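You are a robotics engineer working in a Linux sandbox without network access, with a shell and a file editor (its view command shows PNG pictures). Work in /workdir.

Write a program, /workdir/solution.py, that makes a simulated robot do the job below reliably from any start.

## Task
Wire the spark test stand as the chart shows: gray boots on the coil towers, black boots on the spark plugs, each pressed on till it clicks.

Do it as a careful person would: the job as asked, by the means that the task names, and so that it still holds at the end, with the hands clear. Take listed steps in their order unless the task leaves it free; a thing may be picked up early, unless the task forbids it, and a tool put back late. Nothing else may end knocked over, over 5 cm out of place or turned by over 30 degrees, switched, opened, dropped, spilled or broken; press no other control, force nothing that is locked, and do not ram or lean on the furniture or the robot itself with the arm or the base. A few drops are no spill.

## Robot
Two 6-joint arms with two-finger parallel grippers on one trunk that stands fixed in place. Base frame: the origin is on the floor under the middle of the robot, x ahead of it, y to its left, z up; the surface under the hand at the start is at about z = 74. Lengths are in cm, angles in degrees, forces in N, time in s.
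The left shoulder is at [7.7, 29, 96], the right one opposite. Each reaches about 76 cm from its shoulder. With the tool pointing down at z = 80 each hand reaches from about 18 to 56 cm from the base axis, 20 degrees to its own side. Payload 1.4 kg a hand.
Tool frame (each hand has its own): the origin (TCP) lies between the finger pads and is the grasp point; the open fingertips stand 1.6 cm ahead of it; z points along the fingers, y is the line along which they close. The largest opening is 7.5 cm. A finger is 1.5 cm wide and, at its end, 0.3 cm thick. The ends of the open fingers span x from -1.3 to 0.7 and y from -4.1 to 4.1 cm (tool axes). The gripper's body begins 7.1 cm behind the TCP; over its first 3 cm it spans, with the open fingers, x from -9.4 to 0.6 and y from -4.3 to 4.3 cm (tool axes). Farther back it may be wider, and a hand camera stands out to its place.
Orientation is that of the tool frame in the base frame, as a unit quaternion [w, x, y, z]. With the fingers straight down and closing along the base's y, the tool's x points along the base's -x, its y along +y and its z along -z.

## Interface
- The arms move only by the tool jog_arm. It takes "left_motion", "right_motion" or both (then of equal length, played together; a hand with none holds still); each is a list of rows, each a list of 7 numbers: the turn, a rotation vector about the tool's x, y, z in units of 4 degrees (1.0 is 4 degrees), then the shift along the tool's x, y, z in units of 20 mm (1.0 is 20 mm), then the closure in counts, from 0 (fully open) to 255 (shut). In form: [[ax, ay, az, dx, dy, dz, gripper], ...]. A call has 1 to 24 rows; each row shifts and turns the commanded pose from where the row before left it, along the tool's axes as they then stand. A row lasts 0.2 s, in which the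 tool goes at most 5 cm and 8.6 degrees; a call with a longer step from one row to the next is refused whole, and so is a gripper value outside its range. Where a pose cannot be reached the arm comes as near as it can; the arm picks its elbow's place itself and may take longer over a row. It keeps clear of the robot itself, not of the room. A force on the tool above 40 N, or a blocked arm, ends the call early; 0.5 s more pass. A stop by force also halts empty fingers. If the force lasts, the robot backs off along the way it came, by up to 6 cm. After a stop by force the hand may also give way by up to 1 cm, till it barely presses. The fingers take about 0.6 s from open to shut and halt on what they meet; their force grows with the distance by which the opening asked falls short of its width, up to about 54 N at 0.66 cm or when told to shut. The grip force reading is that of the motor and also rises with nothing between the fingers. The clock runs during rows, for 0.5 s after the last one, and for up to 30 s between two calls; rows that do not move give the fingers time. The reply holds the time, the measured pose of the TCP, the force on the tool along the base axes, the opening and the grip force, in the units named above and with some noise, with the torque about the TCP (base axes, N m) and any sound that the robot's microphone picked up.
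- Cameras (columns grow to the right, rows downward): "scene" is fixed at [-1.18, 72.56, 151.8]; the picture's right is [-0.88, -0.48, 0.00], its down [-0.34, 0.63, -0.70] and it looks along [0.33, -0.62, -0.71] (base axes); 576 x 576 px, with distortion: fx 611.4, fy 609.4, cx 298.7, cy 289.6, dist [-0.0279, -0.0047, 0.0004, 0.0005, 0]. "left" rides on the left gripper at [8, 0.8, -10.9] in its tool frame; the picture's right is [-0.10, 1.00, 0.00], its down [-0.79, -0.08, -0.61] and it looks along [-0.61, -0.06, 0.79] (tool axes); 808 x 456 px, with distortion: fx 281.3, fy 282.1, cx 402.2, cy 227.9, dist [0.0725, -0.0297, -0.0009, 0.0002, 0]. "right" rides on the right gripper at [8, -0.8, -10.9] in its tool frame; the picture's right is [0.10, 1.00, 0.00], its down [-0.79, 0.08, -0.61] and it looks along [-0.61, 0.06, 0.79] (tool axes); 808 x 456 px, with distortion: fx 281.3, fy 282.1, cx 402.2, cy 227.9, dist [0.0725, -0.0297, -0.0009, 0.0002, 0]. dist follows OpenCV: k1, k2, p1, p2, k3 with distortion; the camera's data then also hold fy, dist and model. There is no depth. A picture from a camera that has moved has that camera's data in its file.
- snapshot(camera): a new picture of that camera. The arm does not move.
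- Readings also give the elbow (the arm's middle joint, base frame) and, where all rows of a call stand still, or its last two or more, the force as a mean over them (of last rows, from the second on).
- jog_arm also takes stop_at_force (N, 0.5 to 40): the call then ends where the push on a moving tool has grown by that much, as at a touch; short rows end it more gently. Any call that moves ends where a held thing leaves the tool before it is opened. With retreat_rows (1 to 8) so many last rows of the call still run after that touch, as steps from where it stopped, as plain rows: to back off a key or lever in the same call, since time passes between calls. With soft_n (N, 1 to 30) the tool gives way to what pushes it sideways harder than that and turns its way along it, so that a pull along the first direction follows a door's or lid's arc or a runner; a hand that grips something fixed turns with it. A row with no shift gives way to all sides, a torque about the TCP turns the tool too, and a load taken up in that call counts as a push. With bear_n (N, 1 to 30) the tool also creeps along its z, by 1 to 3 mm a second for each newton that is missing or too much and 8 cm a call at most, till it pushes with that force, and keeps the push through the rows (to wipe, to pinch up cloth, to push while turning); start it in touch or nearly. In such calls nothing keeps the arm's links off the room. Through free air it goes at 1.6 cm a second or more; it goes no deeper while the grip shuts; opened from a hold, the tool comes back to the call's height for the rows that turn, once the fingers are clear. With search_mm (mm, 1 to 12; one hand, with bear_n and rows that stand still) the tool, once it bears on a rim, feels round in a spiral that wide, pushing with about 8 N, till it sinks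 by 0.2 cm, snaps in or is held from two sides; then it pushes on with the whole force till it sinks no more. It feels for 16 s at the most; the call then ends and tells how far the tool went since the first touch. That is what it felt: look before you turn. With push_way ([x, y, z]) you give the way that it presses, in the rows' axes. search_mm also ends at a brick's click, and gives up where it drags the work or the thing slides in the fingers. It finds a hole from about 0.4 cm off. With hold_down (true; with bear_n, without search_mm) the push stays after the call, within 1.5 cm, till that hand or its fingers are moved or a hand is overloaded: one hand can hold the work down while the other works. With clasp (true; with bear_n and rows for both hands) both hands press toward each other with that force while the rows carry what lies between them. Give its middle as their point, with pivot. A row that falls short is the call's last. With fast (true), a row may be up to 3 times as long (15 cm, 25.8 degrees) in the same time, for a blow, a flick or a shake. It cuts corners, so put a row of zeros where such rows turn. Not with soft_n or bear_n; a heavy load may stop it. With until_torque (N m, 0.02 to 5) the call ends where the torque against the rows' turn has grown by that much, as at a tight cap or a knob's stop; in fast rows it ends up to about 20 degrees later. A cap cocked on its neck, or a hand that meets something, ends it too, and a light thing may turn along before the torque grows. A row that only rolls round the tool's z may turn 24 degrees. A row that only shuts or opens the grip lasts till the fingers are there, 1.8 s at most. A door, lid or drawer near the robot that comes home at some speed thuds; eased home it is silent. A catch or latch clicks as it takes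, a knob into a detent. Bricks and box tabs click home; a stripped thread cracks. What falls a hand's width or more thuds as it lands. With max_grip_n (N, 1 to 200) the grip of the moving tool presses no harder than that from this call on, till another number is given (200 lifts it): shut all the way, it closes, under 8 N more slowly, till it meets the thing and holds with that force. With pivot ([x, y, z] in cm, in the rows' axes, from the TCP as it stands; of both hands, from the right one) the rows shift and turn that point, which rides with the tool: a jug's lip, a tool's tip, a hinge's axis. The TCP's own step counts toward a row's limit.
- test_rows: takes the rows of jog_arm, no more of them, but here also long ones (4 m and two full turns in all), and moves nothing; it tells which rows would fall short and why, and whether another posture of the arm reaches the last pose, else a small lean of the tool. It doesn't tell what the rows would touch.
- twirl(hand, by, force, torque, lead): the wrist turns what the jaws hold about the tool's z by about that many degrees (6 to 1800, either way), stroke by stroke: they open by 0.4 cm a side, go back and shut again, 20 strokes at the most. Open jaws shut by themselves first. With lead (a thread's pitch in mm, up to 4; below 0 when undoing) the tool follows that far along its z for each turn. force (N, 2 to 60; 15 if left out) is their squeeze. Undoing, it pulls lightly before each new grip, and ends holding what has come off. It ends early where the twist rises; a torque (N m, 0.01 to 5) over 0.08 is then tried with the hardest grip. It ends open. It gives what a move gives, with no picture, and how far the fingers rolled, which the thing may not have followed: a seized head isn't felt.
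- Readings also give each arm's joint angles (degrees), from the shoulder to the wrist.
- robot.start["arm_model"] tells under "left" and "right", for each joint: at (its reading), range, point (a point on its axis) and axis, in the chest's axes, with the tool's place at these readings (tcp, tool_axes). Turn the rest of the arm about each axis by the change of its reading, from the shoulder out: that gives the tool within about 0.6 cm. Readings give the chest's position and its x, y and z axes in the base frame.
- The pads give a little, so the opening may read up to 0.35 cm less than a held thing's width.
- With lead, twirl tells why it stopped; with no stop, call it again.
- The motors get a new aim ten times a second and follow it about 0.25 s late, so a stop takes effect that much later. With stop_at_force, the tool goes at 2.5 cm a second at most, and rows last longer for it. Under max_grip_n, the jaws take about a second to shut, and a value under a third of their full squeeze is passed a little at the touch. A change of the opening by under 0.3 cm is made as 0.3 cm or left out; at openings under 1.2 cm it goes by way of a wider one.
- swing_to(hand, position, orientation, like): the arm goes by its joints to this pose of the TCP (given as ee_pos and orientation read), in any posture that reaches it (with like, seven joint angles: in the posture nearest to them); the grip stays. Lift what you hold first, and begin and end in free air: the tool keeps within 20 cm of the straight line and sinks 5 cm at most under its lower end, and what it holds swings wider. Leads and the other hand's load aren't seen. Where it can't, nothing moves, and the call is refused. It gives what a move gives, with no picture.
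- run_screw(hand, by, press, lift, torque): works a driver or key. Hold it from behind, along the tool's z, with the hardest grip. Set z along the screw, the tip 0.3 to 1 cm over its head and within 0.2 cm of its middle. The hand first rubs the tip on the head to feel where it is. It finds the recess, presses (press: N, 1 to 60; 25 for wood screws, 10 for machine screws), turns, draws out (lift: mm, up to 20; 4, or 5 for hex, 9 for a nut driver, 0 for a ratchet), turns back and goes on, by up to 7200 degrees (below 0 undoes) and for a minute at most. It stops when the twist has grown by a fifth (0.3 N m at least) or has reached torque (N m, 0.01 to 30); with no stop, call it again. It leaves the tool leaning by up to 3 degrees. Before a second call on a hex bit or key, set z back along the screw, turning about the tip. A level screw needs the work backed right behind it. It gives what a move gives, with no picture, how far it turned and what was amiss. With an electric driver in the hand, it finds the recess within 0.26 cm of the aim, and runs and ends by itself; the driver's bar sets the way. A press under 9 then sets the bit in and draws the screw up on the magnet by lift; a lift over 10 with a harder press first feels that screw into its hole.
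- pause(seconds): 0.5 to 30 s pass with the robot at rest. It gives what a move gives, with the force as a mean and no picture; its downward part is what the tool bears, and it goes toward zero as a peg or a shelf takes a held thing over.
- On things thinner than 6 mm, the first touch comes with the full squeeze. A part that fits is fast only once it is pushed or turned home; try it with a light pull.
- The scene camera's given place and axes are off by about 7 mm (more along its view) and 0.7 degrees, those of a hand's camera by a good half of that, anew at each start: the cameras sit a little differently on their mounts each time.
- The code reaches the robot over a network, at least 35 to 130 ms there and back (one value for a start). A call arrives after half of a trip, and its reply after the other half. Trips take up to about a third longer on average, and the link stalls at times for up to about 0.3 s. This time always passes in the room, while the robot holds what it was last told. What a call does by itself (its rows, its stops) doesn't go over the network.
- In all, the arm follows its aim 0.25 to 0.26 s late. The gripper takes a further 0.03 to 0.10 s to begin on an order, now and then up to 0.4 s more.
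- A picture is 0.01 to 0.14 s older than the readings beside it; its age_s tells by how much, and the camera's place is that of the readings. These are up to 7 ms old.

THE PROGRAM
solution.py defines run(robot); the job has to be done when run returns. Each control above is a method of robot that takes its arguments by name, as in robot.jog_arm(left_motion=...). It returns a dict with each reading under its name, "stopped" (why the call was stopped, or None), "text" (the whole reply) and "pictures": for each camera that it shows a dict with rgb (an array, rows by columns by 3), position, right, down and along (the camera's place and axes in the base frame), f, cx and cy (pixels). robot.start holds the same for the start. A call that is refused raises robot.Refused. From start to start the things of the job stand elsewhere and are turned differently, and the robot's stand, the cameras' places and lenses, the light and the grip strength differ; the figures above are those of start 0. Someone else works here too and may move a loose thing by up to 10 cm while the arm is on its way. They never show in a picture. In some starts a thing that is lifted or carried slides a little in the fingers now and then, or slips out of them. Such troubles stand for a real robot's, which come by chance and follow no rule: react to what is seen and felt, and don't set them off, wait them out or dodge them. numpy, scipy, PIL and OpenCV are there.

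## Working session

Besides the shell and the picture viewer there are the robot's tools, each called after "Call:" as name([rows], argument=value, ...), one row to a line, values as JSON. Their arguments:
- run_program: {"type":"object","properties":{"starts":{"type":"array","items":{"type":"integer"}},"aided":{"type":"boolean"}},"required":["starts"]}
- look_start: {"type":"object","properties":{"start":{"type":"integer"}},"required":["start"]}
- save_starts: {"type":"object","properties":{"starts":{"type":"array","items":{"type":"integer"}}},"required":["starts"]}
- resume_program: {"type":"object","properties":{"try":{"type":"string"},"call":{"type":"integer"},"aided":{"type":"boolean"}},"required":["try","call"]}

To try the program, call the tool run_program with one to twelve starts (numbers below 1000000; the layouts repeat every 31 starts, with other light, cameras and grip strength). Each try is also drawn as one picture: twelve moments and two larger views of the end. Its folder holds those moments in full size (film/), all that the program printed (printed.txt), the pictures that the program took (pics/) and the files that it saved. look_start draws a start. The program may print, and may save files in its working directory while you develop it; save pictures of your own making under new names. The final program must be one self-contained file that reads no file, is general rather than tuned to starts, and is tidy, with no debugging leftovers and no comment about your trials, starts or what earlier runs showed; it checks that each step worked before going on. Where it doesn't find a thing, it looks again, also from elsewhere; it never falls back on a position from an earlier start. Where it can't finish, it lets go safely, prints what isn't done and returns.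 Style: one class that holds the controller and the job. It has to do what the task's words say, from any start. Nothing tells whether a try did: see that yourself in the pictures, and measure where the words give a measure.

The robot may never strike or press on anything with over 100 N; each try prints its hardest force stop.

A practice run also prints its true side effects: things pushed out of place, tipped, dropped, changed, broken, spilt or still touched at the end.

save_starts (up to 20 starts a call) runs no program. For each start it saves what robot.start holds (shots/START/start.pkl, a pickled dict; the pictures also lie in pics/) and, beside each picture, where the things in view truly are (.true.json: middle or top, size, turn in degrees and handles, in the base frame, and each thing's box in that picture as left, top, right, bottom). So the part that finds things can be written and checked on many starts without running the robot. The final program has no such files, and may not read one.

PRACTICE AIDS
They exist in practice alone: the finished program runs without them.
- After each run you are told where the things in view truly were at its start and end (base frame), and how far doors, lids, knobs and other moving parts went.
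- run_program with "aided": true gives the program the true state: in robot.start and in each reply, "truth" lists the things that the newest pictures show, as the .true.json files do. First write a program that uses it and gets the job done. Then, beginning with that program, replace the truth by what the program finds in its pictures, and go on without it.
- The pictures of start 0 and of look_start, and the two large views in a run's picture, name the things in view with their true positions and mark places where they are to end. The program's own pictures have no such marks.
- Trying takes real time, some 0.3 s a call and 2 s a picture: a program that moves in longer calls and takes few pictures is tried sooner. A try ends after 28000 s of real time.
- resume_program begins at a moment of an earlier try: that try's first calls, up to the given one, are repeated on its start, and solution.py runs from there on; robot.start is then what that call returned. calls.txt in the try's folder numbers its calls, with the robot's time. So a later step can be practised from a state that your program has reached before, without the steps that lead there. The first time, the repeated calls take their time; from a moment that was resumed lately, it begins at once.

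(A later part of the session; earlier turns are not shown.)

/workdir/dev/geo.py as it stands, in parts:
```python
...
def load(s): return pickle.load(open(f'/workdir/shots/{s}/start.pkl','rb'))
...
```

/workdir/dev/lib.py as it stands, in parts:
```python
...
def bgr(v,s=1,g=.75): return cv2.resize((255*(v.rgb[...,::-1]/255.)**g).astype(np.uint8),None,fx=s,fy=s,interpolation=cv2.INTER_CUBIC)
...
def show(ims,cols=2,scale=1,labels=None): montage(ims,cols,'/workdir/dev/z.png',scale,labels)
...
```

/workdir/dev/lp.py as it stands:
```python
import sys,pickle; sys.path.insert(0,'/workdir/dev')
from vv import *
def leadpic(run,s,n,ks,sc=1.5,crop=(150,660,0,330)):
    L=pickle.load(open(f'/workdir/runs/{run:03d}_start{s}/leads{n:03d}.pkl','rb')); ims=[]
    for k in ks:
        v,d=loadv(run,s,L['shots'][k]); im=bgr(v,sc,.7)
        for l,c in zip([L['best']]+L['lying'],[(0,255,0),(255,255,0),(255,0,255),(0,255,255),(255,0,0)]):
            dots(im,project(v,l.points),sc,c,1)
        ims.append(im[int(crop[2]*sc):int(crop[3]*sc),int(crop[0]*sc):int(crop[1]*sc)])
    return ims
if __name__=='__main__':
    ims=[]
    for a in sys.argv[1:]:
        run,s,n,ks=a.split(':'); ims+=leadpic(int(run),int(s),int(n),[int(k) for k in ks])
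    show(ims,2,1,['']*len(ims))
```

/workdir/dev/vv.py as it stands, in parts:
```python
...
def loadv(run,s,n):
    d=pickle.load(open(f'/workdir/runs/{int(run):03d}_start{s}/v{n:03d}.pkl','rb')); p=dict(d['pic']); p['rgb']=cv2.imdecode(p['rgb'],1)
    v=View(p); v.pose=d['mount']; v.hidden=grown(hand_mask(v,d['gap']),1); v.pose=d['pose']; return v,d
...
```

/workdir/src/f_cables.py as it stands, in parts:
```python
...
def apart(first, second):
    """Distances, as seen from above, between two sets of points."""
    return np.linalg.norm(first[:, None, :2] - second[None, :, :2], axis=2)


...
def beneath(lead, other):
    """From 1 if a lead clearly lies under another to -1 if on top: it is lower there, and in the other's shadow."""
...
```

```bash
cd /workdir; cat src/c_arm.py; sed -n 625,741p runs/031_start337/log.txt | grep -v "^      c" | cut -c1-230
```

```text
# --------------------------------------------------------------- kinematics

HANDS = {"left": 1, "right": -1}
DOWN = np.diag([-1.0, 1.0, -1.0])
BASE = np.array([6.0, 30.0, 96.0])
WRIST = np.array([-4.42, 0.0, -16.62])
SHOULDER, UPPER_ARM, FOREARM, LINK, CROOK = 2.0, 26.4, 25.22, 7.4, np.radians(13.76)
STIFFNESS = 100 * np.array([400, 600, 600, 24, 15, 10.0])  # N cm per rad
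LIMITS = np.radians([[-148, 173], [-88, 118], [2, 175], [-88, 85], [2, 178], [-118, 118]])


def about(axis, angles):
    """Rotation matrices about a coordinate axis (0, 1 or 2), for any array of angles."""
    angles = np.asarray(angles, float)
    i, j = (axis + 1) % 3, (axis + 2) % 3
    matrices = np.zeros(angles.shape + (3, 3))
    matrices[..., axis, axis] = 1
    matrices[..., i, i] = matrices[..., j, j] = np.cos(angles)
    matrices[..., j, i], matrices[..., i, j] = np.sin(angles), -np.sin(angles)
    return matrices


def attitude(yaw=0.0, pitch=0.0, roll=0.0):
    """Tool axes: fingers down, tipped ahead by pitch, leant about the heading by roll (degrees)."""
    return about(2, np.radians(yaw)) @ about(0, np.radians(roll)) @ about(1, -np.radians(pitch)) @ DOWN


def mirrored(hand, poses):
    """The right arm is the mirror image of the left one."""
    flip = np.array([1, HANDS[hand], 1, 1])
    return poses * flip * flip[:, None]


def joints_for(hand, poses, errors=0.0):
    """Joint readings for tool poses, and how far (rad) they stay from a limit; negative out of reach."""
    poses = mirrored(hand, poses)
    wrist = poses[..., :3, 3] + poses[..., :3, :3] @ WRIST - BASE
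    azimuth = np.arctan2(wrist[..., 1], wrist[..., 0])
    local = about(2, -azimuth) @ poses[..., :3, :3] @ DOWN
    dip = np.arctan2(local[..., 0, 2], local[..., 2, 2])
    out = np.hypot(wrist[..., 0], wrist[..., 1]) - SHOULDER + LINK * np.sin(dip)
    up = wrist[..., 2] + LINK * np.cos(dip)
    cosine = (out ** 2 + up ** 2 - UPPER_ARM ** 2 - FOREARM ** 2) / (2 * UPPER_ARM * FOREARM)
    bend = np.arccos(np.clip(cosine, -1, 1))
    lift = np.arctan2(out, up) - np.arctan2(FOREARM * np.sin(bend), UPPER_ARM + FOREARM * np.cos(bend))
    joints = np.stack([-azimuth, lift, bend + CROOK, np.pi + dip - lift - bend - CROOK,
                       np.arccos(np.clip(local[..., 1, 2], -1, 1)),
                       np.arctan2(local[..., 1, 0], local[..., 1, 1])], axis=-1) - errors
    room = np.minimum(joints - LIMITS[:, 0], LIMITS[:, 1] - joints).min(axis=-1)
    return joints, np.minimum(room, 3 * (0.97 - cosine))


def chain(hand, joints):
    """Tool pose for joint angles, with each joint's axis and a point on it."""
    heading = about(2, -joints[0])
    slopes = np.cumsum(joints[1:4]) - [0, CROOK, 0]
    links = np.array([UPPER_ARM, FOREARM, LINK])[:, None] * np.stack([np.sin(slopes), 0 * slopes, np.cos(slopes)], 1)
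    knees = BASE + np.cumsum(np.vstack([SHOULDER * X, links]), axis=0) @ heading.T
    dipped = heading @ about(1, slopes[2] - np.pi)
    leant = dipped @ about(0, joints[4] - np.pi / 2)
    axes = leant @ about(2, joints[5]) @ DOWN
    flip = np.array([1, HANDS[hand], 1])
    spins = np.array([-Z, heading[:, 1], heading[:, 1], heading[:, 1], dipped[:, 0], leant[:, 2]])
    return (mirrored(hand, frame(axes, knees[3] - axes @ WRIST)), spins * flip * HANDS[hand],
            np.vstack([BASE, knees, knees[3]]) * flip)


def yielding(hand, joints, point, force):
    """How far the soft joints must be commanded beyond their angles to exert a force at a point."""
    _, spins, origins = chain(hand, joints)
    return np.cross(spins, point - origins) @ force / STIFFNESS


def joint_path(hand, stops, stride):
    """Joint angles from stop to stop, in steps that shift the tool by a stride at most."""
    path = []
    for start, end in zip(stops, stops[1:]):
        poses = [chain(hand, joints)[0] for joints in np.linspace(start, end, 9)]
        turns, shifts = 8 * np.linalg.norm([step_of(inverse(a) @ b).reshape(2, 3) for a, b in zip(poses, poses[1:])],
                                           axis=2).max(axis=0)
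        path += list(np.linspace(start, end, int(max(shifts / stride, turns / 0.12, abs(end - start).max() / 0.11)) + 2)[1:])
    return path
== op 10 H->H c515 t738 real 1475
    travel c516 t743 r [ -4.42 -26.01  16.54] y90 l0 p-0 err [-0.14 -0.04 -0.01] q [ 16.  -0. 121.  57.  88. -78.]
    look 98 c517 r share 0.71 at [ -4.52 -25.94  16.5 ] y90 l0 p0 corr [ 0.05  0.11 -0.04] [ 0.09 -0.17  0.1 ] gap 2.97 cpu 2.0
    travel c518 t748 r [ 15.58 -26.01  16.54] y90 l0 p-0 err [ 0.17 -0.03 -0.09] q [  9.  44.  60.  74.  88. -86.]
    look 99 c519 r share 0.91 at [ 15.7  -25.88  16.42] y90 l-0 p0 corr [-0.04  0.16 -0.03] [ 0.17 -0.09  0.33] gap 2.97 cpu 1.6
    travel c520 t750 r [ 13.58 -40.01  16.54] y90 l0 p-0 err [-0.06 -0.23 -0.11] q [  -9.   38.   70.   71.   88. -104.]
    look 100 c521 r share -1.00 at [ 13.51 -40.23  16.43] y90 l0 p0 corr [0. 0. 0.] [0. 0. 0.] gap 2.97 cpu 4.6
    travel c522 t753 r [ -4.42 -40.01  16.54] y90 l0 p-0 err [-0.09 -0.   -0.19] q [ -15.   -0.  122.   57.   88. -110.]
    look 101 c523 r share -1.00 at [ -4.51 -40.01  16.35] y90 l0 p-0 corr [0. 0. 0.] [0. 0. 0.] gap 2.97 cpu 1.6
    loose b[ -2.48 -14.44   1.95] yaw-61 up-18 m0.87
    travel c525 t761 r [-9.01 -5.58 16.54] y-0 l0 p-0 err [ 0.22 -0.04  0.05] q [ 43.  17. 101.  60.  88.  38.]
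    look 102 c526 r share 0.88 at [-8.81 -5.64 16.6 ] y0 l0 p0 corr [-0.02 -0.02  0.01] [-0.09 -0.16 -0.16] gap 2.97 cpu 1.5
    travel c527 t772 r [-10.87 -22.66  16.54] y60 l0 p-0 err [0.07 0.01 0.08] q [ 26.  -6. 127.  58.  88. -39.]
    look 103 c528 r share 0.88 at [-10.86 -22.63  16.76] y60 l-0 p0 corr [-0.06  0.02  0.13] [ 0.03 -0.13  0.09] gap 2.97 cpu 1.3
    travel c529 t777 r [ -8.74 -48.8   16.54] y70 l0 p-0 err [ 0.1   0.04 -0.02] q [ -35.    3.  119.   57.   88. -110.]
    look 104 c530 r share -1.00 at [ -8.65 -48.76  16.53] y70 l0 p-0 corr [0. 0. 0.] [0. 0. 0.] gap 2.97 cpu 1.2
    travel c531 t780 r [  9.26 -50.8   16.54] y70 l0 p-0 err [ 0.02 -0.35 -0.03] q [-25.  39.  68.  71.  88. -99.]
    look 105 c532 r share -1.00 at [  9.27 -51.16  16.51] y70 l-0 p0 corr [0. 0. 0.] [0. 0. 0.] gap 2.97 cpu 1.4
    travel c533 t782 r [ 21.25 -33.34  15.87] y70 l-15 p-0 err [-0.05 -0.07 -0.15] q [  1.  46.  60.  58.  93. -75.]
    look 106 c534 r share 0.75 at [ 21.13 -33.12  15.73] y70 l-15 p1 corr [-0.07  0.29  0.01] [ 0.16 -0.23  0.2 ] gap 2.97 cpu 1.8
    loose b[ -2.84 -14.73   3.02] yaw-74 up-1 m0.98; g[ 0.35 16.12  1.01] yaw64 up-1 m0.67; g[6.37 7.95 0.94] yaw98 up-1 m0.35; b[ -2.07 -15.45   1.25] yaw-81 up7 m0.18; g[ 7.11 10.33  0.83] yaw-56 up-5 m0.14; g[ 6.76 -4.2   0.86]
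    travel c535 t790 r [-15.72 -50.56  26.69] y-63 l-2 p2 err [ 0.04 -0.09  0.03] q [-58.   5.  93.  80.  90.   0.]
    travel c537 t797 l [-4.87 25.75 14.85] y-90 l0 p-0 err [0.14 0.02 0.02] q [ 19.   6. 120.  56.  88. -72.]
    look 107 c538 l share 0.73 at [-4.58 25.79 14.95] y-90 l-0 p0 corr [0.14 0.02 0.08] [-0.06  0.18  0.09] gap 3.2 cpu 1.4
    travel c539 t802 l [15.13 28.32 14.49] y-90 l0 p10 err [ 0.17 -0.09 -0.16] q [  5.  47.  60.  75.  78. -87.]
    look 108 c540 l share 0.90 at [15.28 28.25 14.28] y-90 l0 p10 corr [-0.02  0.03 -0.05] [-0.02 -0.09 -0.18] gap 3.2 cpu 1.4
    travel c541 t806 l [13.13 39.75 14.85] y-90 l0 p-0 err [ 0.36 -0.24  0.06] q [ -6.  43.  67.  73.  88. -97.]
    look 109 c542 l share -1.00 at [13.49 39.51 14.91] y-90 l-0 p0 corr [0. 0. 0.] [0. 0. 0.] gap 3.2 cpu 1.3
    travel c543 t812 l [-4.87 39.75 14.85] y-90 l0 p-0 err [-0.14 -0.06 -0.09] q [ -10.    2.  124.   56.   88. -102.]
    look 110 c544 l share -1.00 at [-5.01 39.69 14.76] y-90 l0 p0 corr [0. 0. 0.] [0. 0. 0.] gap 3.2 cpu 1.2
    loose b[ 4.38 22.47  0.76] yaw-76 up-0 m1.04; b[27.69 17.7   0.5 ] yaw-88 up-2 m1.04; b[27.01 27.61  0.46] yaw-115 up-2 m1.04; g[23.18 29.95  0.85] yaw-116 up2 m1.04; g[23.29 18.2   0.98] yaw-92 up6 m1.01; g[ 0.07 21.81  0.98]
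    plan g[ 0.07 21.81  0.98] yaw-74 up1 m1.00 -> left cost 0.12 grip [2.07 0.   0.8 ] y-0 l0 p27 cpu 0.2
    plan g[23.29 18.2   0.98] yaw-92 up6 m1.01 -> left cost 0.81 grip [ 1.98 -0.11  0.92] y-0 l7 p13 cpu 0.2
    plan g[23.18 29.95  0.85] yaw-116 up2 m1.04 -> left cost 4.37 grip [ 1.98 -0.11  0.92] y-0 l7 p13 cpu 0.2
    # LEAD look 110 g[ 0.07 21.81  0.98] yaw-74 up1 m1.00 wing 1 ends 2 others 2
    # PINCHPLAN cost 0.65 [-3.78 35.16  1.66] y-91 l0 p-0
    plan g[ 0.07 21.81  0.98] yaw-74 up1 m1.00 -> left cost 0.11 grip [2.22 0.   0.9 ] y-0 l0 p17 cpu 0.1
    plan g[ 0.07 21.81  0.98] yaw-74 up1 m1.00 -> left cost 0.56 grip [ 2.28 -0.11  0.92] y-0 l7 p13 cpu 0.1
    travel c545 t821 l [-0.61 21.58  6.87] y-73 l7 p14 err [0.16 0.05 0.14] q [ 19.  16. 128.  24.  80. -57.]
    look 111 c546 l share 0.77 at [-0.54 21.7   7.16] y-74 l7 p14 corr [-0.09  0.07  0.16] [-0.03  0.13 -0.05] gap 3.2 cpu 1.5
    plan g[ 0.01 21.84  1.06] yaw-74 up2 m1.04 -> left cost 0.30 grip [ 2.57 -0.24  0.98] y-0 l14 p-4 cpu 0.2
    reach c548 [-0.64 21.29  4.19] y-74 l14 p-2 [ 0.2  -0.04 -0.06] [-0.    0.07 -0.03] F [3.2, -1.4, -1.9]
    look 112 c549 l share 0.80 at [-0.6  21.45  4.1 ] y-74 l14 p-2 corr [ 0.05  0.1  -0.06] [0.07 0.1  0.16] gap 3.2 cpu 1.2
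    reach c550 [-0.12 21.32  1.99] y-75 l14 p-2 [-0.04  0.01  0.03] F [-0.6, 1.1, 1.5]
    look 113 c551 l share 0.00 at [-0.16 21.33  2.02] y-75 l14 p-3 corr [0. 0. 0.] [0. 0. 0.] gap 3.2 cpu 1.2
    boot g[-0.02 21.84  0.98] yaw-76 up0 m1.04 
    squeeze gap 1.22 59.7
    follow c553 [-1.28 21.44  5.67] y-75 l14 p-3 F [2.6, -1.3, -1.7] gap 1.22
    # LAY (-1, -1.3)
    follow c555 [  0.46 -28.61  23.46] y43 l-74 p-1 F [0.6, 0.9, 1.2] gap 1.22
    travel c555 t838 l [  0.38 -28.72  23.75] y45 l-74 p-3 err [ 0.08  0.11 -0.29] q [ 61.  45.  83. -19. 101.  92.]
      !! call 556 None ["left hand out of reach, approached as far as the arm can: row 9 (row 9: the arm would meet the robot's body; short by 1.3 cm and 0.0 degrees)"]
    follow c556 [ -4.61 -24.2    6.72] y46 l-75 p-3 F [2.6, 0.2, 2.3] gap 1.22
    # NOTE c556 look 113 the arm was stopped on its way
      !! call 557 None ["left hand out of reach, approached as far as the arm can: row 1 (row 1: the arm would meet the robot's body; short by 1.8 cm and 0.0 degrees)"]
      !! call 559 None ["left hand out of reach, approached as far as the arm can: row 1 (row 1: the arm would meet the robot's body; short by 1.1 cm and 0.0 degrees)"]
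    reach c559 [ -6.24 -22.38   7.39] y46 l-75 p-3 [ 1.63 -1.78 -0.65] F [1.8, 0.4, 1.7]
      !! call 560 None ["left hand out of reach, approached as far as the arm can: row 2 (row 2: the arm would meet the robot's body; short by 0.4 cm and 0.0 degrees)"]
    reach c560 [ -4.61 -24.16   9.74] y46 l-75 p-3 [ 0.05  0.16 -2.13] F [3.3, -2.4, -4.8]
== op 11 H->H c560 t843 real 1633
      !! swing 563
    travel c563 t852 l [-16.91  54.03  27.04] y60 l2 p5 err [ 0.06  0.03 -0.04] q [-58.   5.  92.  80.  90.   0.]
    travel c565 t858 r [ -4.42 -26.01  16.54] y90 l0 p-0 err [-0.11 -0.02 -0.01] q [ 16.   0. 121.  57.  88. -79.]
    look 114 c566 r share 0.76 at [ -4.44 -25.99  16.5 ] y90 l0 p0 corr [ 0.09  0.04 -0.04] [-0.01 -0.09 -0.  ] gap 2.97 cpu 1.4
    travel c567 t863 r [ 15.58 -26.01  16.54] y90 l0 p-0 err [ 0.17  0.02 -0.27] q [  9.  44.  60.  74.  88. -86.]
    look 115 c568 r share 0.90 at [ 15.68 -25.79  16.22] y90 l-0 p0 corr [-0.07  0.2  -0.05] [ 0.2  -0.11  0.39] gap 2.97 cpu 1.8
    travel c569 t867 r [ 13.58 -40.01  16.54] y90 l0 p-0 err [-0.02 -0.01 -0.18] q [  -9.   38.   70.   70.   88. -104.]
    look 116 c570 r share -1.00 at [ 13.55 -40.02  16.36] y90 l0 p-0 corr [0. 0. 0.] [0. 0. 0.] gap 2.97 cpu 1.2
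    travel c571 t871 r [ -4.42 -40.01  16.54] y90 l0 p-0 err [-0.26 -0.08 -0.33] q [ -15.   -1.  123.   57.   88. -110.]
    look 117 c572 r share -1.00 at [ -4.68 -40.08  16.21] y90 l0 p0 corr [0. 0. 0.] [0. 0. 0.] gap 2.97 cpu 1.6
    loose g[ -2.22 -24.52   1.07] yaw28 up7 m1.04; b[ -0.16 -26.66   0.9 ] yaw40 up3 m1.04; b[ -2.74 -14.91   1.82] yaw-61 up-20 m0.92
    plan g[ -2.22 -24.52   1.07] yaw28 up7 m1.04 -> right cost 0.21 grip [1.92 0.   0.9 ] y-0 l0 p17 cpu 0.2
    # LEAD look 117 g[ -2.22 -24.52   1.07] yaw28 up7 m1.04 wing -1 ends 2 others 1
    plan g[ -2.22 -24.52   1.07] yaw28 up7 m1.04 -> right cost 0.21 grip [1.92 0.   0.9 ] y-0 l0 p17 cpu 0.3
    plan g[ -2.22 -24.52   1.07] yaw28 up7 m1.04 -> right cost 0.21 grip [1.92 0.   0.9 ] y-0 l0 p17 cpu 0.2
    travel c574 t880 r [ -2.98 -24.92   6.91] y28 l0 p24 err [ 0.3  -0.04  0.11] q [  6.   3. 144.   9.  80. -25.]
    look 118 c575 r share 0.87 at [ -2.62 -24.93   6.99] y28 l-0 p24 corr [ 0.06  0.03 -0.02] [ 0.12 -0.31 -0.37] gap 3.27 cpu 1.5
    plan g[ -2.17 -24.26   1.03] yaw28 up7 m1.04 -> right cost 0.21 grip [1.92 0.   0.9 ] y-0 l0 p17 cpu 0.2
    reach c577 [ -2.77 -24.3    4.08] y28 l0 p24 [ 0.21 -0.13  0.11] [-0.08 -0.02 -0.03] F [-3.8, -0.6, 1.4]
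    look 119 c578 r share 0.67 at [ -2.79 -24.27   4.02] y28 l0 p24 corr [ 0.06  0.05 -0.03] [ 0.21 -0.01  0.05] gap 3.27 cpu 1.8
    reach c579 [ -2.54 -24.13   1.88] y29 l0 p24 [-0.1   0.06  0.1 ] F [0.0, -1.3, 2.3]
    look 120 c580 r share 0.67 at [ -2.61 -24.19   2.  ] y29 l0 p24 corr [ 0.02 -0.12  0.03] [-0.09 -0.03  0.12] gap 3.27 cpu 1.5
    boot g[ -2.15 -24.25   1.02] yaw29 up7 m1.04 
    squeeze gap 1.22 60.0
    follow c582 [ -2.96 -24.5    5.87] y29 l0 p24 F [0.1, 0.3, -2.7] gap 1.22
    follow c583 [ -6.19 -26.31  24.99] y57 l0 p17 F [-1.4, 0.9, -1.4] gap 1.22
    travel c583 t892 r [ -6.14 -26.22  25.02] y57 l0 p17 err [-0.05 -0.1  -0.03] q [  5. -12. 112.  68.  75. -56.]
    follow c584 [ -6.36 -18.01  10.13] y34 l0 p17 F [0.3, -0.5, 1.1] gap 1.22
    follow c585 [ -3.8  -13.86   4.89] y0 l0 p16 F [-1.3, -1.0, 1.5] gap 1.85
    travel c585 t898 r [ -3.66 -14.     4.78] y0 l0 p17 err [-0.14  0.14  0.1 ] q [ 31.  17. 131.  16.  96.  25.]
    look 121 c586 r share 0.84 at [ -3.74 -13.91   4.87] y-0 l0 p16 corr [ 0.06 -0.05 -0.02] [ 0.11 -0.04 -0.13] gap 1.85 cpu 1.9
    held moved 0.03 grip [ 1.83 -0.03  1.02] y0 l-0 p17 mouth [ -1.39 -13.89   3.82] 
    reach c587 [ -3.67 -14.03   4.78] y0 l-0 p17 [-0.09  0.17  0.08] F [2.4, 0.7, 0.3]
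    reach c589 [ -2.97 -14.03   4.78] y0 l-0 p17 [-0.06  0.08  0.18] [-0.04 -0.01 -0.  ] F [-0.4, 0.5, 2.0]
    look 122 c590 r share 0.85 at [ -3.08 -13.87   4.81] y0 l0 p17 corr [-0.07  0.16  0.04] [0.02 0.01 0.19] gap 1.91 cpu 1.6
    held moved 0.01 grip [ 1.84 -0.03  1.02] y0 l-0 p17 mouth [ -0.72 -13.83   3.78] 
    slide H 3.2
      !! call 605 None ['heard: snap']
    reach c608 [ -0.3  -14.08   9.91] y0 l0 p18 [-0.06  0.11 -0.21] F [0.2, -0.5, -1.3]
    look 123 c609 r share 0.81 at [ -0.39 -14.05   9.7 ] y-0 l0 p18 corr [-0.03 -0.08 -0.01] [-0.21  0.04 -0.21] gap 3.2 cpu 1.7
    seen H g[ -0.44 -13.96   3.78] yaw0 up-1 m1.04 mouth [ 1.66  0.06 -0.  ]
```

```bash
cd /workdir; ls dev old | tr '\n' ' '; grep -l test_rows dev/* old/* runs/*/solution.py 2>/dev/null | head; grep -n "== op\|#\|!!" runs/031_start340/log.txt | grep -v "heard: snap" | cut -c1-200 | head -80
```

```text
dev: G.pkl arm0.py ba0.py ba1.py base.py bird.py e1.py e2.py e3.py e4.py e5.py e6.py e7.py e8.py e9.py fing0.py fing1.py fing2.py geo.py good.pkl items.pkl lay.py lg.py lib.py lp.py m_scene0.png m_scene18.png m_scene27.png m_scene9.png mock.py mont.py mounts.pkl off.py placed.pkl smoke.py stand_fit.py stands.pkl sub.py t1.py t10.py t11.py t12.py t13.py t14.py t15.py t16.py t17.py t18.py t19.py t2.py t20.py t21.py t22.py t23.py t24.py t25.py t26.py t27.py t28.py t29.py t3.py t30.py t31.py t32.py t4.py t40.py t41.py t42.py t43.py t44.py t45.py t46.py t47.py t48.py t5.py t6.py t7.py t8.py t9.py traces.pkl two.py view.py vv.py wrap.py x1.py xa.py xb.py xc.py xd.py z.png z2.png zoom.py  old: j_job_v17.py src1 src_v20 src_v22 src_v23 src_v26 src_v28 dev/e9.py
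runs/012_start3/solution.py
runs/013_start3/solution.py
runs/014_start3/solution.py
9:== op 0 D->D c10 t18 real 28
23:    # LEAD look 8 g[-7.36 17.23  0.83] yaw-111 up-0 m1.03 wing 1 ends 2 others 3
67:== op 1 D->3 c55 t91 real 190
73:    # BLACK look 16 b[-3.07  9.61  0.83] yaw21 up-1 m1.04
111:== op 2 E->E c93 t136 real 283
125:    # LEAD look 26 g[-11.02 -16.4    1.2 ] yaw100 up5 m0.90 wing -1 ends 2 others 3
170:== op 3 E->4 c138 t216 real 454
176:    # BLACK look 34 b[-3.07 -9.31  0.89] yaw-22 up-1 m1.02
222:== op 4 F->F c188 t277 real 588
234:    # LEAD look 45 g[ 18.8  -15.65   1.09] yaw90 up3 m0.94 wing -1 ends 2 others 2
279:== op 5 F->5 c235 t351 real 724
285:    # BLACK look 53 b[ -3.26 -14.92   0.9 ] yaw-26 up-0 m1.04
324:== op 6 G->G c273 t401 real 815
336:    # LEAD look 63 g[ -9.06 -26.17   1.06] yaw114 up-0 m0.98 wing -1 ends 2 others 1
338:    # PINCHPLAN cost 0.63 [  0.4  -36.47   1.66] y-77 l0 p-0
351:    # LAY (-1, -0.0)
368:    # LEAD look 70 g[ -2.98 -26.26   0.86] yaw91 up-0 m0.98 wing -1 ends 2 others 1
414:== op 7 G->6 c342 t506 real 1021
420:    # BLACK look 78 b[ -3.06 -17.07   0.68] yaw-13 up-1 m1.02
460:== op 8 H->H c381 t556 real 1128
471:    # LEAD look 88 g[ 18.48 -26.8    0.47] yaw120 up-3 m1.02 wing -1 ends 2 others 0
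473:    # PINCHPLAN cost 0.83 [ 25.84 -39.12   1.93] y-49 l5 p24
486:    # LAY (-1, -0.0)
502:    # LEAD look 95 g[ -2.74 -26.22   0.66] yaw90 up-2 m1.03 wing -1 ends 2 others 0
547:== op 9 G->8 c451 t667 real 1352
595:== op 10 F->7 c492 t710 real 1453
643:== op 11 D->6 c531 t751 real 1545
690:== op 12 H->5 c573 t796 real 1624
696:    # BLACK look 118 b[ -2.12 -22.51   0.76] yaw-20 up-2 m1.04
739:== op 13 C->C c616 t856 real 1725
753:    # LEAD look 128 g[-10.26  26.61   1.16] yaw-70 up0 m1.04 wing 1 ends 2 others 2
798:== op 14 C->3 c663 t938 real 1876
804:    # BLACK look 136 b[-3.06 12.78  0.73] yaw15 up-0 m1.03
842:== op 15 B->B c701 t987 real 1961
854:    # LEAD look 146 g[21.19 27.66  0.89] yaw-54 up-4 m1.04 wing 1 ends 2 others 1
870:      !! call 722 None ['heard: thud, thud, thud']
900:== op 16 B->2 c748 t1058 real 2133
906:    # BLACK look 154 b[-3.05 17.    0.75] yaw16 up-2 m1.02
952:== op 17 A->A c792 t1114 real 2284
983:    # NOTE c821 look 174 no loose lead was found
986:== op 18 A->A c824 t1192 real 2463
1018:    # NOTE c854 look 187 no loose lead was found
1021:== op 19 A->A c856 t1271 real 2655
1053:    # NOTE c886 look 200 no loose lead was found
1056:== op 20 A->A c888 t1352 real 2868
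1088:    # NOTE c918 look 213 no loose lead was found
1091:== op 21 A->A c920 t1425 real 3053
1123:    # NOTE c950 look 226 no loose lead was found
1126:== op 22 A->A c952 t1496 real 3252
1158:    # NOTE c982 look 239 no loose lead was found
1161:== op 23 C->1 c984 t1567 real 3437
1210:== op 24 A->3 c1030 t1617 real 3594
1211:    # NOTE c1030 look 245 the gray boot isn't on its tower
```

```bash
cd /workdir; cat dev/e9.py; sed -n 850,873p runs/031_start340/log.txt | cut -c1-250; cd dev; python - <<'E'
from vv import *
import lp
ims=lp.leadpic(31,340,146,[1,2],1.5,(150,680,0,340))
for n in (147,149):
    v,d=loadv(31,340,n); ims.append(bgr(v,1.5,.7)[:510,225:1020])
show(ims,2,1,['']*4)
E
```

```text
import re
def run(robot):
    d=Dev(robot); h='left'; log=open('log.txt','w')
    d.shut(h,190)
    d.move('right',[30,-50,101],DOWN)
    c=d.cmd[h]
    for p,a in [([31,-8,95],-90),([31,-8,95],-60),([31,5,95],-90),([28,-8,95],-150),([28,-8,95],150)]:
        print(p,a,np.degrees(joints_for(h,frame(attitude(a),p))[0]).round(),robot.test_rows(left_motion=d.rows(h,p,attitude(a),step=99,turn=999))['text'],file=log); d.cmd[h]=c
    d.move(h,[30,-10,96],attitude(-100))
    d.move(h,[29,-14,96],attitude(-180))
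    for name,y,a in [('front',-14,(-180,0))]:
      for z in [88,87.5,87,86.5,86,85,84,83,82,81,80,79,78,77,76,74]:
        c=d.cmd[h]; R=attitude(*a)
        rows=d.rows(h,[29,y,z],R,step=99,turn=999)
        xs=[29]+[28-.55*k for k in range(23)]
        for x in xs[1:]: rows+=d.rows(h,[x,y,z],R)
        d.cmd[h]=c
        t=robot.test_rows(left_motion=rows)['text']
        m=re.search(r'\(row (\d+): (.*?); short by ([\d.]+) cm and ([\d.]+)',t)
        print(name,z,(round(xs[int(m[1])-1]+float(m[3])-16.2,2),m[1],m[2],m[3],m[4]) if m else t,file=log)
    look 146 c709 l share -1.00 at [-5.2  40.07 16.18] y-90 l-0 p-0 corr [0. 0. 0.] [0. 0. 0.] gap 2.96 cpu 1.3
    loose b[12.68 26.9   0.56] yaw-129 up-0 m1.04; b[25.33 30.42  0.54] yaw-52 up-4 m1.04; g[21.19 27.66  0.89] yaw-54 up-4 m1.04; g[ 8.36 32.14  1.09] yaw-140 up1 m1.03; g[16.66 36.91  1.04] yaw-27 up1 m0.53
    plan g[21.19 27.66  0.89] yaw-54 up-4 m1.04 -> left cost 0.00 grip [1.92 0.   0.9 ] y-0 l0 p17 cpu 0.1
    plan g[ 8.36 32.14  1.09] yaw-140 up1 m1.03 -> left cost 8.04 grip [1.98 0.35 0.86] y-0 l-22 p13 cpu 0.1
    # LEAD look 146 g[21.19 27.66  0.89] yaw-54 up-4 m1.04 wing 1 ends 2 others 1
    plan g[21.19 27.66  0.89] yaw-54 up-4 m1.04 -> left cost 0.00 grip [1.92 0.   0.9 ] y-0 l0 p17 cpu 0.1
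    plan g[21.19 27.66  0.89] yaw-54 up-4 m1.04 -> left cost 0.00 grip [1.92 0.   0.9 ] y-0 l0 p17 cpu 0.1
    travel c711 t1014 l [21.3  27.51  6.79] y-54 l-0 p13 err [-0.53  0.09  0.09] q [ 10.  54.  63.  48.  80. -39.]
    look 147 c712 l share 0.84 at [20.43 27.5   6.73] y-54 l-0 p13 corr [-0.33 -0.1  -0.14] [0.09 0.21 0.31] gap 3.25 cpu 1.8
    plan g[20.91 27.6   0.98] yaw-55 up-6 m1.04 -> left cost 0.00 grip [1.92 0.   0.9 ] y-0 l0 p17 cpu 0.2
    reach c714 [20.98 27.5   4.08] y-55 l0 p11 [-0.3  -0.03  0.36] [-0.03  0.01 -0.03] F [-7.8, 1.5, 0.9]
    look 148 c715 l share 0.78 at [20.86 27.65  4.44] y-55 l1 p12 corr [-0.08  0.14  0.39] [ 0.08 -0.69  0.15] gap 3.25 cpu 1.7
    reach c716 [20.89 27.71  2.02] y-54 l0 p12 [-0.12 -0.03 -0.03] F [-4.6, 1.0, 0.4]
    look 149 c717 l share 0.91 at [20.83 27.65  2.04] y-55 l0 p11 corr [ 0.06 -0.04  0.05] [ 0.28  0.29 -0.18] gap 3.25 cpu 1.6
    boot g[21.   27.7   1.09] yaw-54 up-5 m1.04 
    squeeze gap 1.26 53.1
    follow c719 [20.94 27.19  5.9 ] y-55 l0 p11 F [-3.2, 1.3, -2.2] gap 1.26
    follow c720 [-6.36 26.14 25.08] y-57 l-0 p16 F [2.6, -0.5, 0.3] gap 1.26
    travel c720 t1026 l [-6.07 26.12 24.94] y-57 l0 p17 err [-0.29  0.03  0.15] q [ 24. -14. 113.  61.  81. -27.]
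    follow c721 [-6.27 14.18  9.98] y-41 l-0 p16 F [-1.1, -0.7, 0.7] gap 1.26
      !! call 722 None ['heard: thud, thud, thud']
    follow c722 [-3.85 10.29  4.81] y-0 l-6 p16 F [-0.3, 0.1, 2.2] gap 1.96
    travel c722 t1032 l [-3.54 10.11  4.69] y0 l-7 p17 err [-0.31  0.18  0.12] q [ 46.  23. 123.  12.  97.  50.]
    look 150 c723 l share 0.96 at [-3.78 10.25  4.79] y-0 l-6 p16 corr [ 0.06 -0.04 -0.03] [ 0.1   0.07 -0.08] gap 1.96 cpu 2.1
```

View /workdir/dev/z.png

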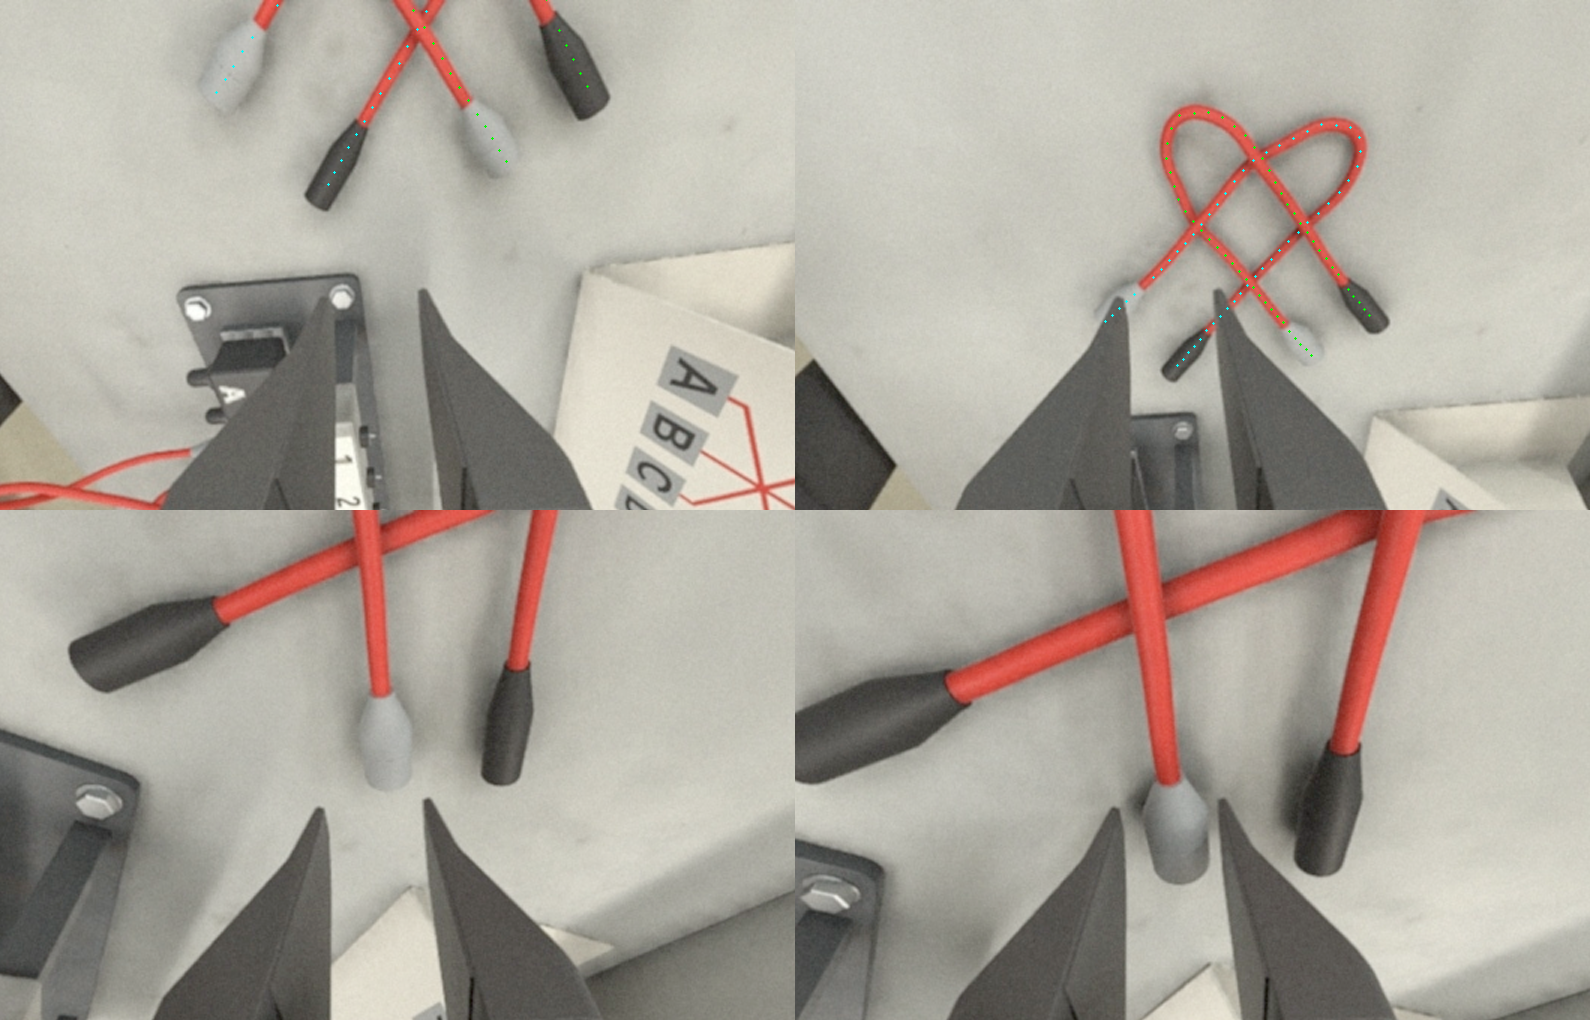

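```bash
cd /workdir/dev; cat > t50.py <<'E'
from vv import *
import glob,re
from scipy import ndimage
def crossings(lead, other):
    distance = apart(lead.points, other.points)
    lab,n = ndimage.label(distance<0.75, np.ones((3,3)))
    out=[]
    for k in range(1,n+1):
        i,j=np.unravel_index(np.where(lab==k,distance,9).argmin(),distance.shape)
        near=np.zeros_like(distance,bool); near[max(i-2,0):i+3,max(j-2,0):j+3]=True
        lower=other.points[j,2]-lead.points[i,2]
        darker=(other.glow[:,None]-lead.glow[:,:,None])[:,near&(distance<1.7)]
        out.append((i,j,int((lab==k).sum()),round(lower,1),round(np.nansum(darker)/(np.isfinite(darker).sum()+5)/0.05,1)))
    return out
seen=set()
for f in sorted(glob.glob('/workdir/runs/0[23]*/leads*.pkl')):
    run,s,n=map(int,re.findall(r'(\d+)_start(\d+)/leads(\d+)',f)[0])
    if run<27: continue
    try: L=pickle.load(open(f,'rb'))
    except Exception as e: continue
    b=L['best']
    if b is None or not hasattr(b,'glow'): continue
    C=[(round(beneath(b,o),2),crossings(b,o)) for o in L['lying']]; C=[c for c in C if c[1]]
    seen.add((run,s,n))
    if C: print(run,s,s%31,n,C)
print(len(seen))
E
python t50.py
```

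```text
27 115 22 8 [(np.float64(-1.0), [(np.int64(28), np.int64(47), 10, np.float64(-1.7), np.float64(-1.9))])]
27 118 25 8 [(np.float64(-0.91), [(np.int64(9), np.int64(16), 5, np.float64(-0.5), np.float64(-2.3)), (np.int64(40), np.int64(28), 6, np.float64(-0.8), np.float64(0.1))])]
27 34 3 8 [(np.float64(-0.25), [(np.int64(23), np.int64(40), 14, np.float64(0.2), np.float64(0.0))])]
27 47 16 27 [(np.float64(-0.93), [(np.int64(42), np.int64(50), 3, np.float64(-1.2), np.float64(-0.3))])]
27 47 16 45 [(np.float64(-1.0), [(np.int64(22), np.int64(6), 3, np.float64(-0.5), np.float64(-2.6)), (np.int64(28), np.int64(45), 4, np.float64(-0.8), np.float64(-1.6))])]
28 146 22 8 [(np.float64(-0.23), [(np.int64(29), np.int64(47), 5, np.float64(-0.7), np.float64(0.2))])]
28 35 4 29 [(np.float64(-1.0), [(np.int64(12), np.int64(50), 2, np.float64(-0.5), np.float64(0.0)), (np.int64(23), np.int64(7), 3, np.float64(-1.9), np.float64(-3.1))])]
28 59 28 8 [(np.float64(-0.89), [(np.int64(43), np.int64(21), 8, np.float64(-0.2), np.float64(-1.0))])]
28 59 28 34 [(np.float64(0.45), [(np.int64(11), np.int64(31), 27, np.float64(-0.1), np.float64(0.2)), (np.int64(38), np.int64(15), 13, np.float64(0.5), np.float64(0.5)), (np.int64(46), np.int64(4), 6, np.float64(0.0), np.float64(0.0)), (np.int64(50), np.int64(47), 6, np.float64(4.4), np.float64(0.0))])]
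29 105 12 86 [(np.float64(1.0), [(np.int64(38), np.int64(28), 13, np.float64(17.9), np.float64(-0.5)), (np.int64(47), np.int64(21), 15, np.float64(18.7), np.float64(-0.2))])]
29 105 12 155 [(np.float64(-0.35), [(np.int64(7), np.int64(30), 5, np.float64(-0.2), np.float64(-0.6)), (np.int64(19), np.int64(18), 38, np.float64(-0.1), np.float64(-0.1))])]
29 105 12 247 [(np.float64(-0.83), [(np.int64(12), np.int64(19), 53, np.float64(0.1), np.float64(0.7))]), (np.float64(-1.0), [(np.int64(8), np.int64(26), 6, np.float64(-3.9), np.float64(1.6))])]
29 177 22 8 [(np.float64(-1.0), [(np.int64(29), np.int64(46), 6, np.float64(-1.5), np.float64(-1.2))])]
29 177 22 26 [(np.float64(-1.0), [(np.int64(44), np.int64(26), 3, np.float64(-1.3), np.float64(-2.4))])]
29 41 10 163 [(np.float64(-0.92), [(np.int64(13), np.int64(20), 11, np.float64(-0.1), np.float64(-1.5)), (np.int64(46), np.int64(46), 34, np.float64(0.0), np.float64(0.0)), (np.int64(43), np.int64(13), 4, np.float64(-0.1), np.float64(-1.4))])]
29 44 13 26 [(np.float64(-0.98), [(np.int64(20), np.int64(23), 8, np.float64(-0.9), np.float64(-0.8))])]
29 44 13 56 [(np.float64(-1.0), [(np.int64(43), np.int64(30), 3, np.float64(-1.1), np.float64(-1.9)), (np.int64(49), np.int64(18), 4, np.float64(-1.5), np.float64(0.0))]), (np.float64(-1.0), [(np.int64(42), np.int64(23), 4, np.float64(-1.2), np.float64(-3.8))]), (np.float64(-0.4), [(np.int64(0), np.int64(50), 5, np.float64(0.0), np.float64(0.0)), (np.int64(6), np.int64(45), 6, np.float64(0.2), np.float64(-1.0)), (np.int64(24), np.int64(24), 3, np.float64(0.1), np.float64(0.0)), (np.int64(38), np.int64(13), 13, np.float64(-0.2), np.float64(-0.3)), (np.int64(46), np.int64(4), 5, np.float64(0.0), np.float64(0.1))])]
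29 45 14 8 [(np.float64(-0.84), [(np.int64(22), np.int64(41), 3, np.float64(-0.5), np.float64(-2.0))])]
29 45 14 142 [(np.float64(-1.0), [(np.int64(29), np.int64(45), 1, np.float64(-1.7), np.float64(-2.0)), (np.int64(37), np.int64(1), 4, np.float64(-1.5), np.float64(-1.8))])]
29 45 14 147 [(np.float64(-0.97), [(np.int64(50), np.int64(45), 1, np.float64(-1.8), np.float64(0.0))])]
29 46 15 26 [(np.float64(-0.99), [(np.int64(43), np.int64(22), 3, np.float64(-0.2), np.float64(-2.1)), (np.int64(50), np.int64(36), 2, np.float64(-0.9), np.float64(0.0))])]
29 46 15 31 [(np.float64(-0.99), [(np.int64(46), np.int64(21), 2, np.float64(-1.2), np.float64(-1.7))])]
29 83 21 121 [(np.float64(-0.58), [(np.int64(31), np.int64(23), 3, np.float64(0.2), np.float64(1.4)), (np.int64(40), np.int64(35), 3, np.float64(-0.2), np.float64(-1.6))])]
29 83 21 128 [(np.float64(-0.74), [(np.int64(36), np.int64(25), 15, np.float64(-0.4), np.float64(1.1))])]
29 83 21 153 [(np.float64(-1.0), [(np.int64(17), np.int64(49), 9, np.float64(-17.3), np.float64(0.0)), (np.int64(32), np.int64(20), 34, np.float64(0.2), np.float64(0.3)), (np.int64(46), np.int64(4), 6, np.float64(0.0), np.float64(0.0))])]
29 90 28 34 [(np.float64(-0.99), [(np.int64(41), np.int64(31), 5, np.float64(-0.6), np.float64(-1.9))])]
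29 90 28 135 [(np.float64(-1.0), [(np.int64(43), np.int64(32), 6, np.float64(-1.0), np.float64(-2.4))]), (np.float64(-0.88), [(np.int64(21), np.int64(43), 9, np.float64(-0.6), np.float64(-0.7))])]
29 90 28 163 [(np.float64(0.6), [(np.int64(46), np.int64(4), 47, np.float64(0.0), np.float64(-0.5))])]
29 90 28 190 [(np.float64(-1.0), [(np.int64(27), np.int64(27), 11, np.float64(-9.0), np.float64(0.2)), (np.int64(45), np.int64(7), 3, np.float64(-1.0), np.float64(0.0)), (np.int64(46), np.int64(4), 5, np.float64(0.0), np.float64(-0.3))])]
31 310 0 26 [(np.float64(-0.89), [(np.int64(48), np.int64(46), 4, np.float64(-1.1), np.float64(0.0))])]
31 310 0 156 [(np.float64(-0.18), [(np.int64(23), np.int64(36), 20, np.float64(-0.1), np.float64(0.4))])]
31 313 3 8 [(np.float64(0.37), [(np.int64(19), np.int64(43), 8, np.float64(0.7), np.float64(-1.1))])]
31 315 5 8 [(np.float64(-0.61), [(np.int64(25), np.int64(13), 2, np.float64(-0.0), np.float64(-1.7))])]
31 315 5 145 [(np.float64(-1.0), [(np.int64(36), np.int64(47), 5, np.float64(-3.1), np.float64(-1.9))])]
31 317 7 8 [(np.float64(-0.99), [(np.int64(22), np.int64(9), 3, np.float64(0.0), np.float64(-1.8))])]
31 317 7 69 [(np.float64(-0.99), [(np.int64(44), np.int64(32), 5, np.float64(-0.4), np.float64(-2.8))])]
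31 317 7 127 [(np.float64(-0.67), [(np.int64(41), np.int64(20), 7, np.float64(0.2), np.float64(-1.9))])]
31 319 9 150 [(np.float64(-0.91), [(np.int64(41), np.int64(23), 8, np.float64(-0.2), np.float64(-1.1))]), (np.float64(-1.0), [(np.int64(5), np.int64(41), 10, np.float64(-10.1), np.float64(0.3)), (np.int64(41), np.int64(28), 3, np.float64(-1.7), np.float64(-1.5))])]
31 326 16 60 [(np.float64(-1.0), [(np.int64(24), np.int64(45), 3, np.float64(-1.1), np.float64(-2.6)), (np.int64(30), np.int64(6), 6, np.float64(-0.8), np.float64(-1.6))])]
31 326 16 157 [(np.float64(-0.1), [(np.int64(24), np.int64(29), 12, np.float64(0.4), np.float64(0.4)), (np.int64(44), np.int64(7), 22, np.float64(-0.2), np.float64(-0.9)), (np.int64(46), np.int64(4), 5, np.float64(0.0), np.float64(-2.3))]), (np.float64(-0.23), [(np.int64(7), np.int64(16), 31, np.float64(-0.2), np.float64(-0.4))])]
31 326 16 182 [(np.float64(-0.95), [(np.int64(13), np.int64(35), 9, np.float64(-8.9), np.float64(3.1)), (np.int64(35), np.int64(17), 25, np.float64(-0.4), np.float64(-0.7)), (np.int64(46), np.int64(4), 5, np.float64(0.0), np.float64(-0.0))])]
31 328 18 45 [(np.float64(-1.0), [(np.int64(25), np.int64(22), 3, np.float64(-1.1), np.float64(-2.5)), (np.int64(38), np.int64(11), 5, np.float64(-0.7), np.float64(-2.3))]), (np.float64(-1.0), [(np.int64(21), np.int64(30), 4, np.float64(-1.0), np.float64(-0.9)), (np.int64(42), np.int64(44), 6, np.float64(-0.9), np.float64(-2.4))])]
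31 328 18 52 [(np.float64(-1.0), [(np.int64(13), np.int64(40), 7, np.float64(-1.0), np.float64(-3.2)), (np.int64(26), np.int64(29), 3, np.float64(-0.8), np.float64(-3.9))])]
31 328 18 59 [(np.float64(-0.9), [(np.int64(50), np.int64(38), 3, np.float64(-1.2), np.float64(0.0))])]
31 328 18 66 [(np.float64(-1.0), [(np.int64(13), np.int64(40), 7, np.float64(-1.2), np.float64(-3.2)), (np.int64(25), np.int64(29), 3, np.float64(-0.4), np.float64(-3.4))])]
31 328 18 71 [(np.float64(-1.0), [(np.int64(21), np.int64(29), 1, np.float64(-1.1), np.float64(-2.9))])]
31 328 18 78 [(np.float64(-0.88), [(np.int64(0), np.int64(13), 1, np.float64(-1.2), np.float64(0.0))]), (np.float64(-1.0), [(np.int64(50), np.int64(33), 3, np.float64(-7.6), np.float64(3.8))])]
31 328 18 83 [(np.float64(-0.93), [(np.int64(0), np.int64(50), 5, np.float64(0.0), np.float64(0.0)), (np.int64(9), np.int64(42), 21, np.float64(-0.2), np.float64(-0.1))])]
31 328 18 101 [(np.float64(-1.0), [(np.int64(8), np.int64(32), 5, np.float64(-1.0), np.float64(-3.3)), (np.int64(13), np.int64(25), 3, np.float64(-1.1), np.float64(-2.6)), (np.int64(38), np.int64(29), 9, np.float64(-5.1), np.float64(0.7))]), (np.float64(-0.87), [(np.int64(0), np.int64(50), 34, np.float64(0.0), np.float64(0.0)), (np.int64(29), np.int64(32), 3, np.float64(-6.2), np.float64(-0.3)), (np.int64(46), np.int64(4), 7, np.float64(0.0), np.float64(-0.2))])]
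31 328 18 184 [(np.float64(-1.0), [(np.int64(13), np.int64(1), 3, np.float64(-0.9), np.float64(-0.4)), (np.int64(21), np.int64(45), 3, np.float64(-1.7), np.float64(-3.6)), (np.int64(28), np.int64(40), 3, np.float64(-2.1), np.float64(-2.7)), (np.int64(35), np.int64(8), 3, np.float64(-0.9), np.float64(-3.3))])]
31 337 27 77 [(np.float64(-0.96), [(np.int64(15), np.int64(37), 2, np.float64(-1.2), np.float64(-2.8)), (np.int64(19), np.int64(17), 5, np.float64(-0.7), np.float64(-1.5)), (np.int64(30), np.int64(23), 3, np.float64(0.3), np.float64(2.1)), (np.int64(36), np.int64(33), 3, np.float64(-0.3), np.float64(-2.7))])]
31 340 30 26 [(np.float64(-0.0), [(np.int64(23), np.int64(40), 4, np.float64(-0.0), np.float64(-1.7)), (np.int64(29), np.int64(9), 1, np.float64(0.5), np.float64(1.2))])]
31 340 30 45 [(np.float64(-1.0), [(np.int64(18), np.int64(7), 5, np.float64(-0.5), np.float64(-0.7)), (np.int64(25), np.int64(43), 3, np.float64(-2.5), np.float64(-4.4))])]
31 340 30 146 [(np.float64(-0.99), [(np.int64(10), np.int64(11), 4, np.float64(-0.5), np.float64(-2.3)), (np.int64(17), np.int64(39), 3, np.float64(-0.5), np.float64(1.1)), (np.int64(33), np.int64(32), 2, np.float64(-0.8), np.float64(-3.0)), (np.int64(40), np.int64(17), 3, np.float64(-0.4), np.float64(-3.3))])]
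246
```

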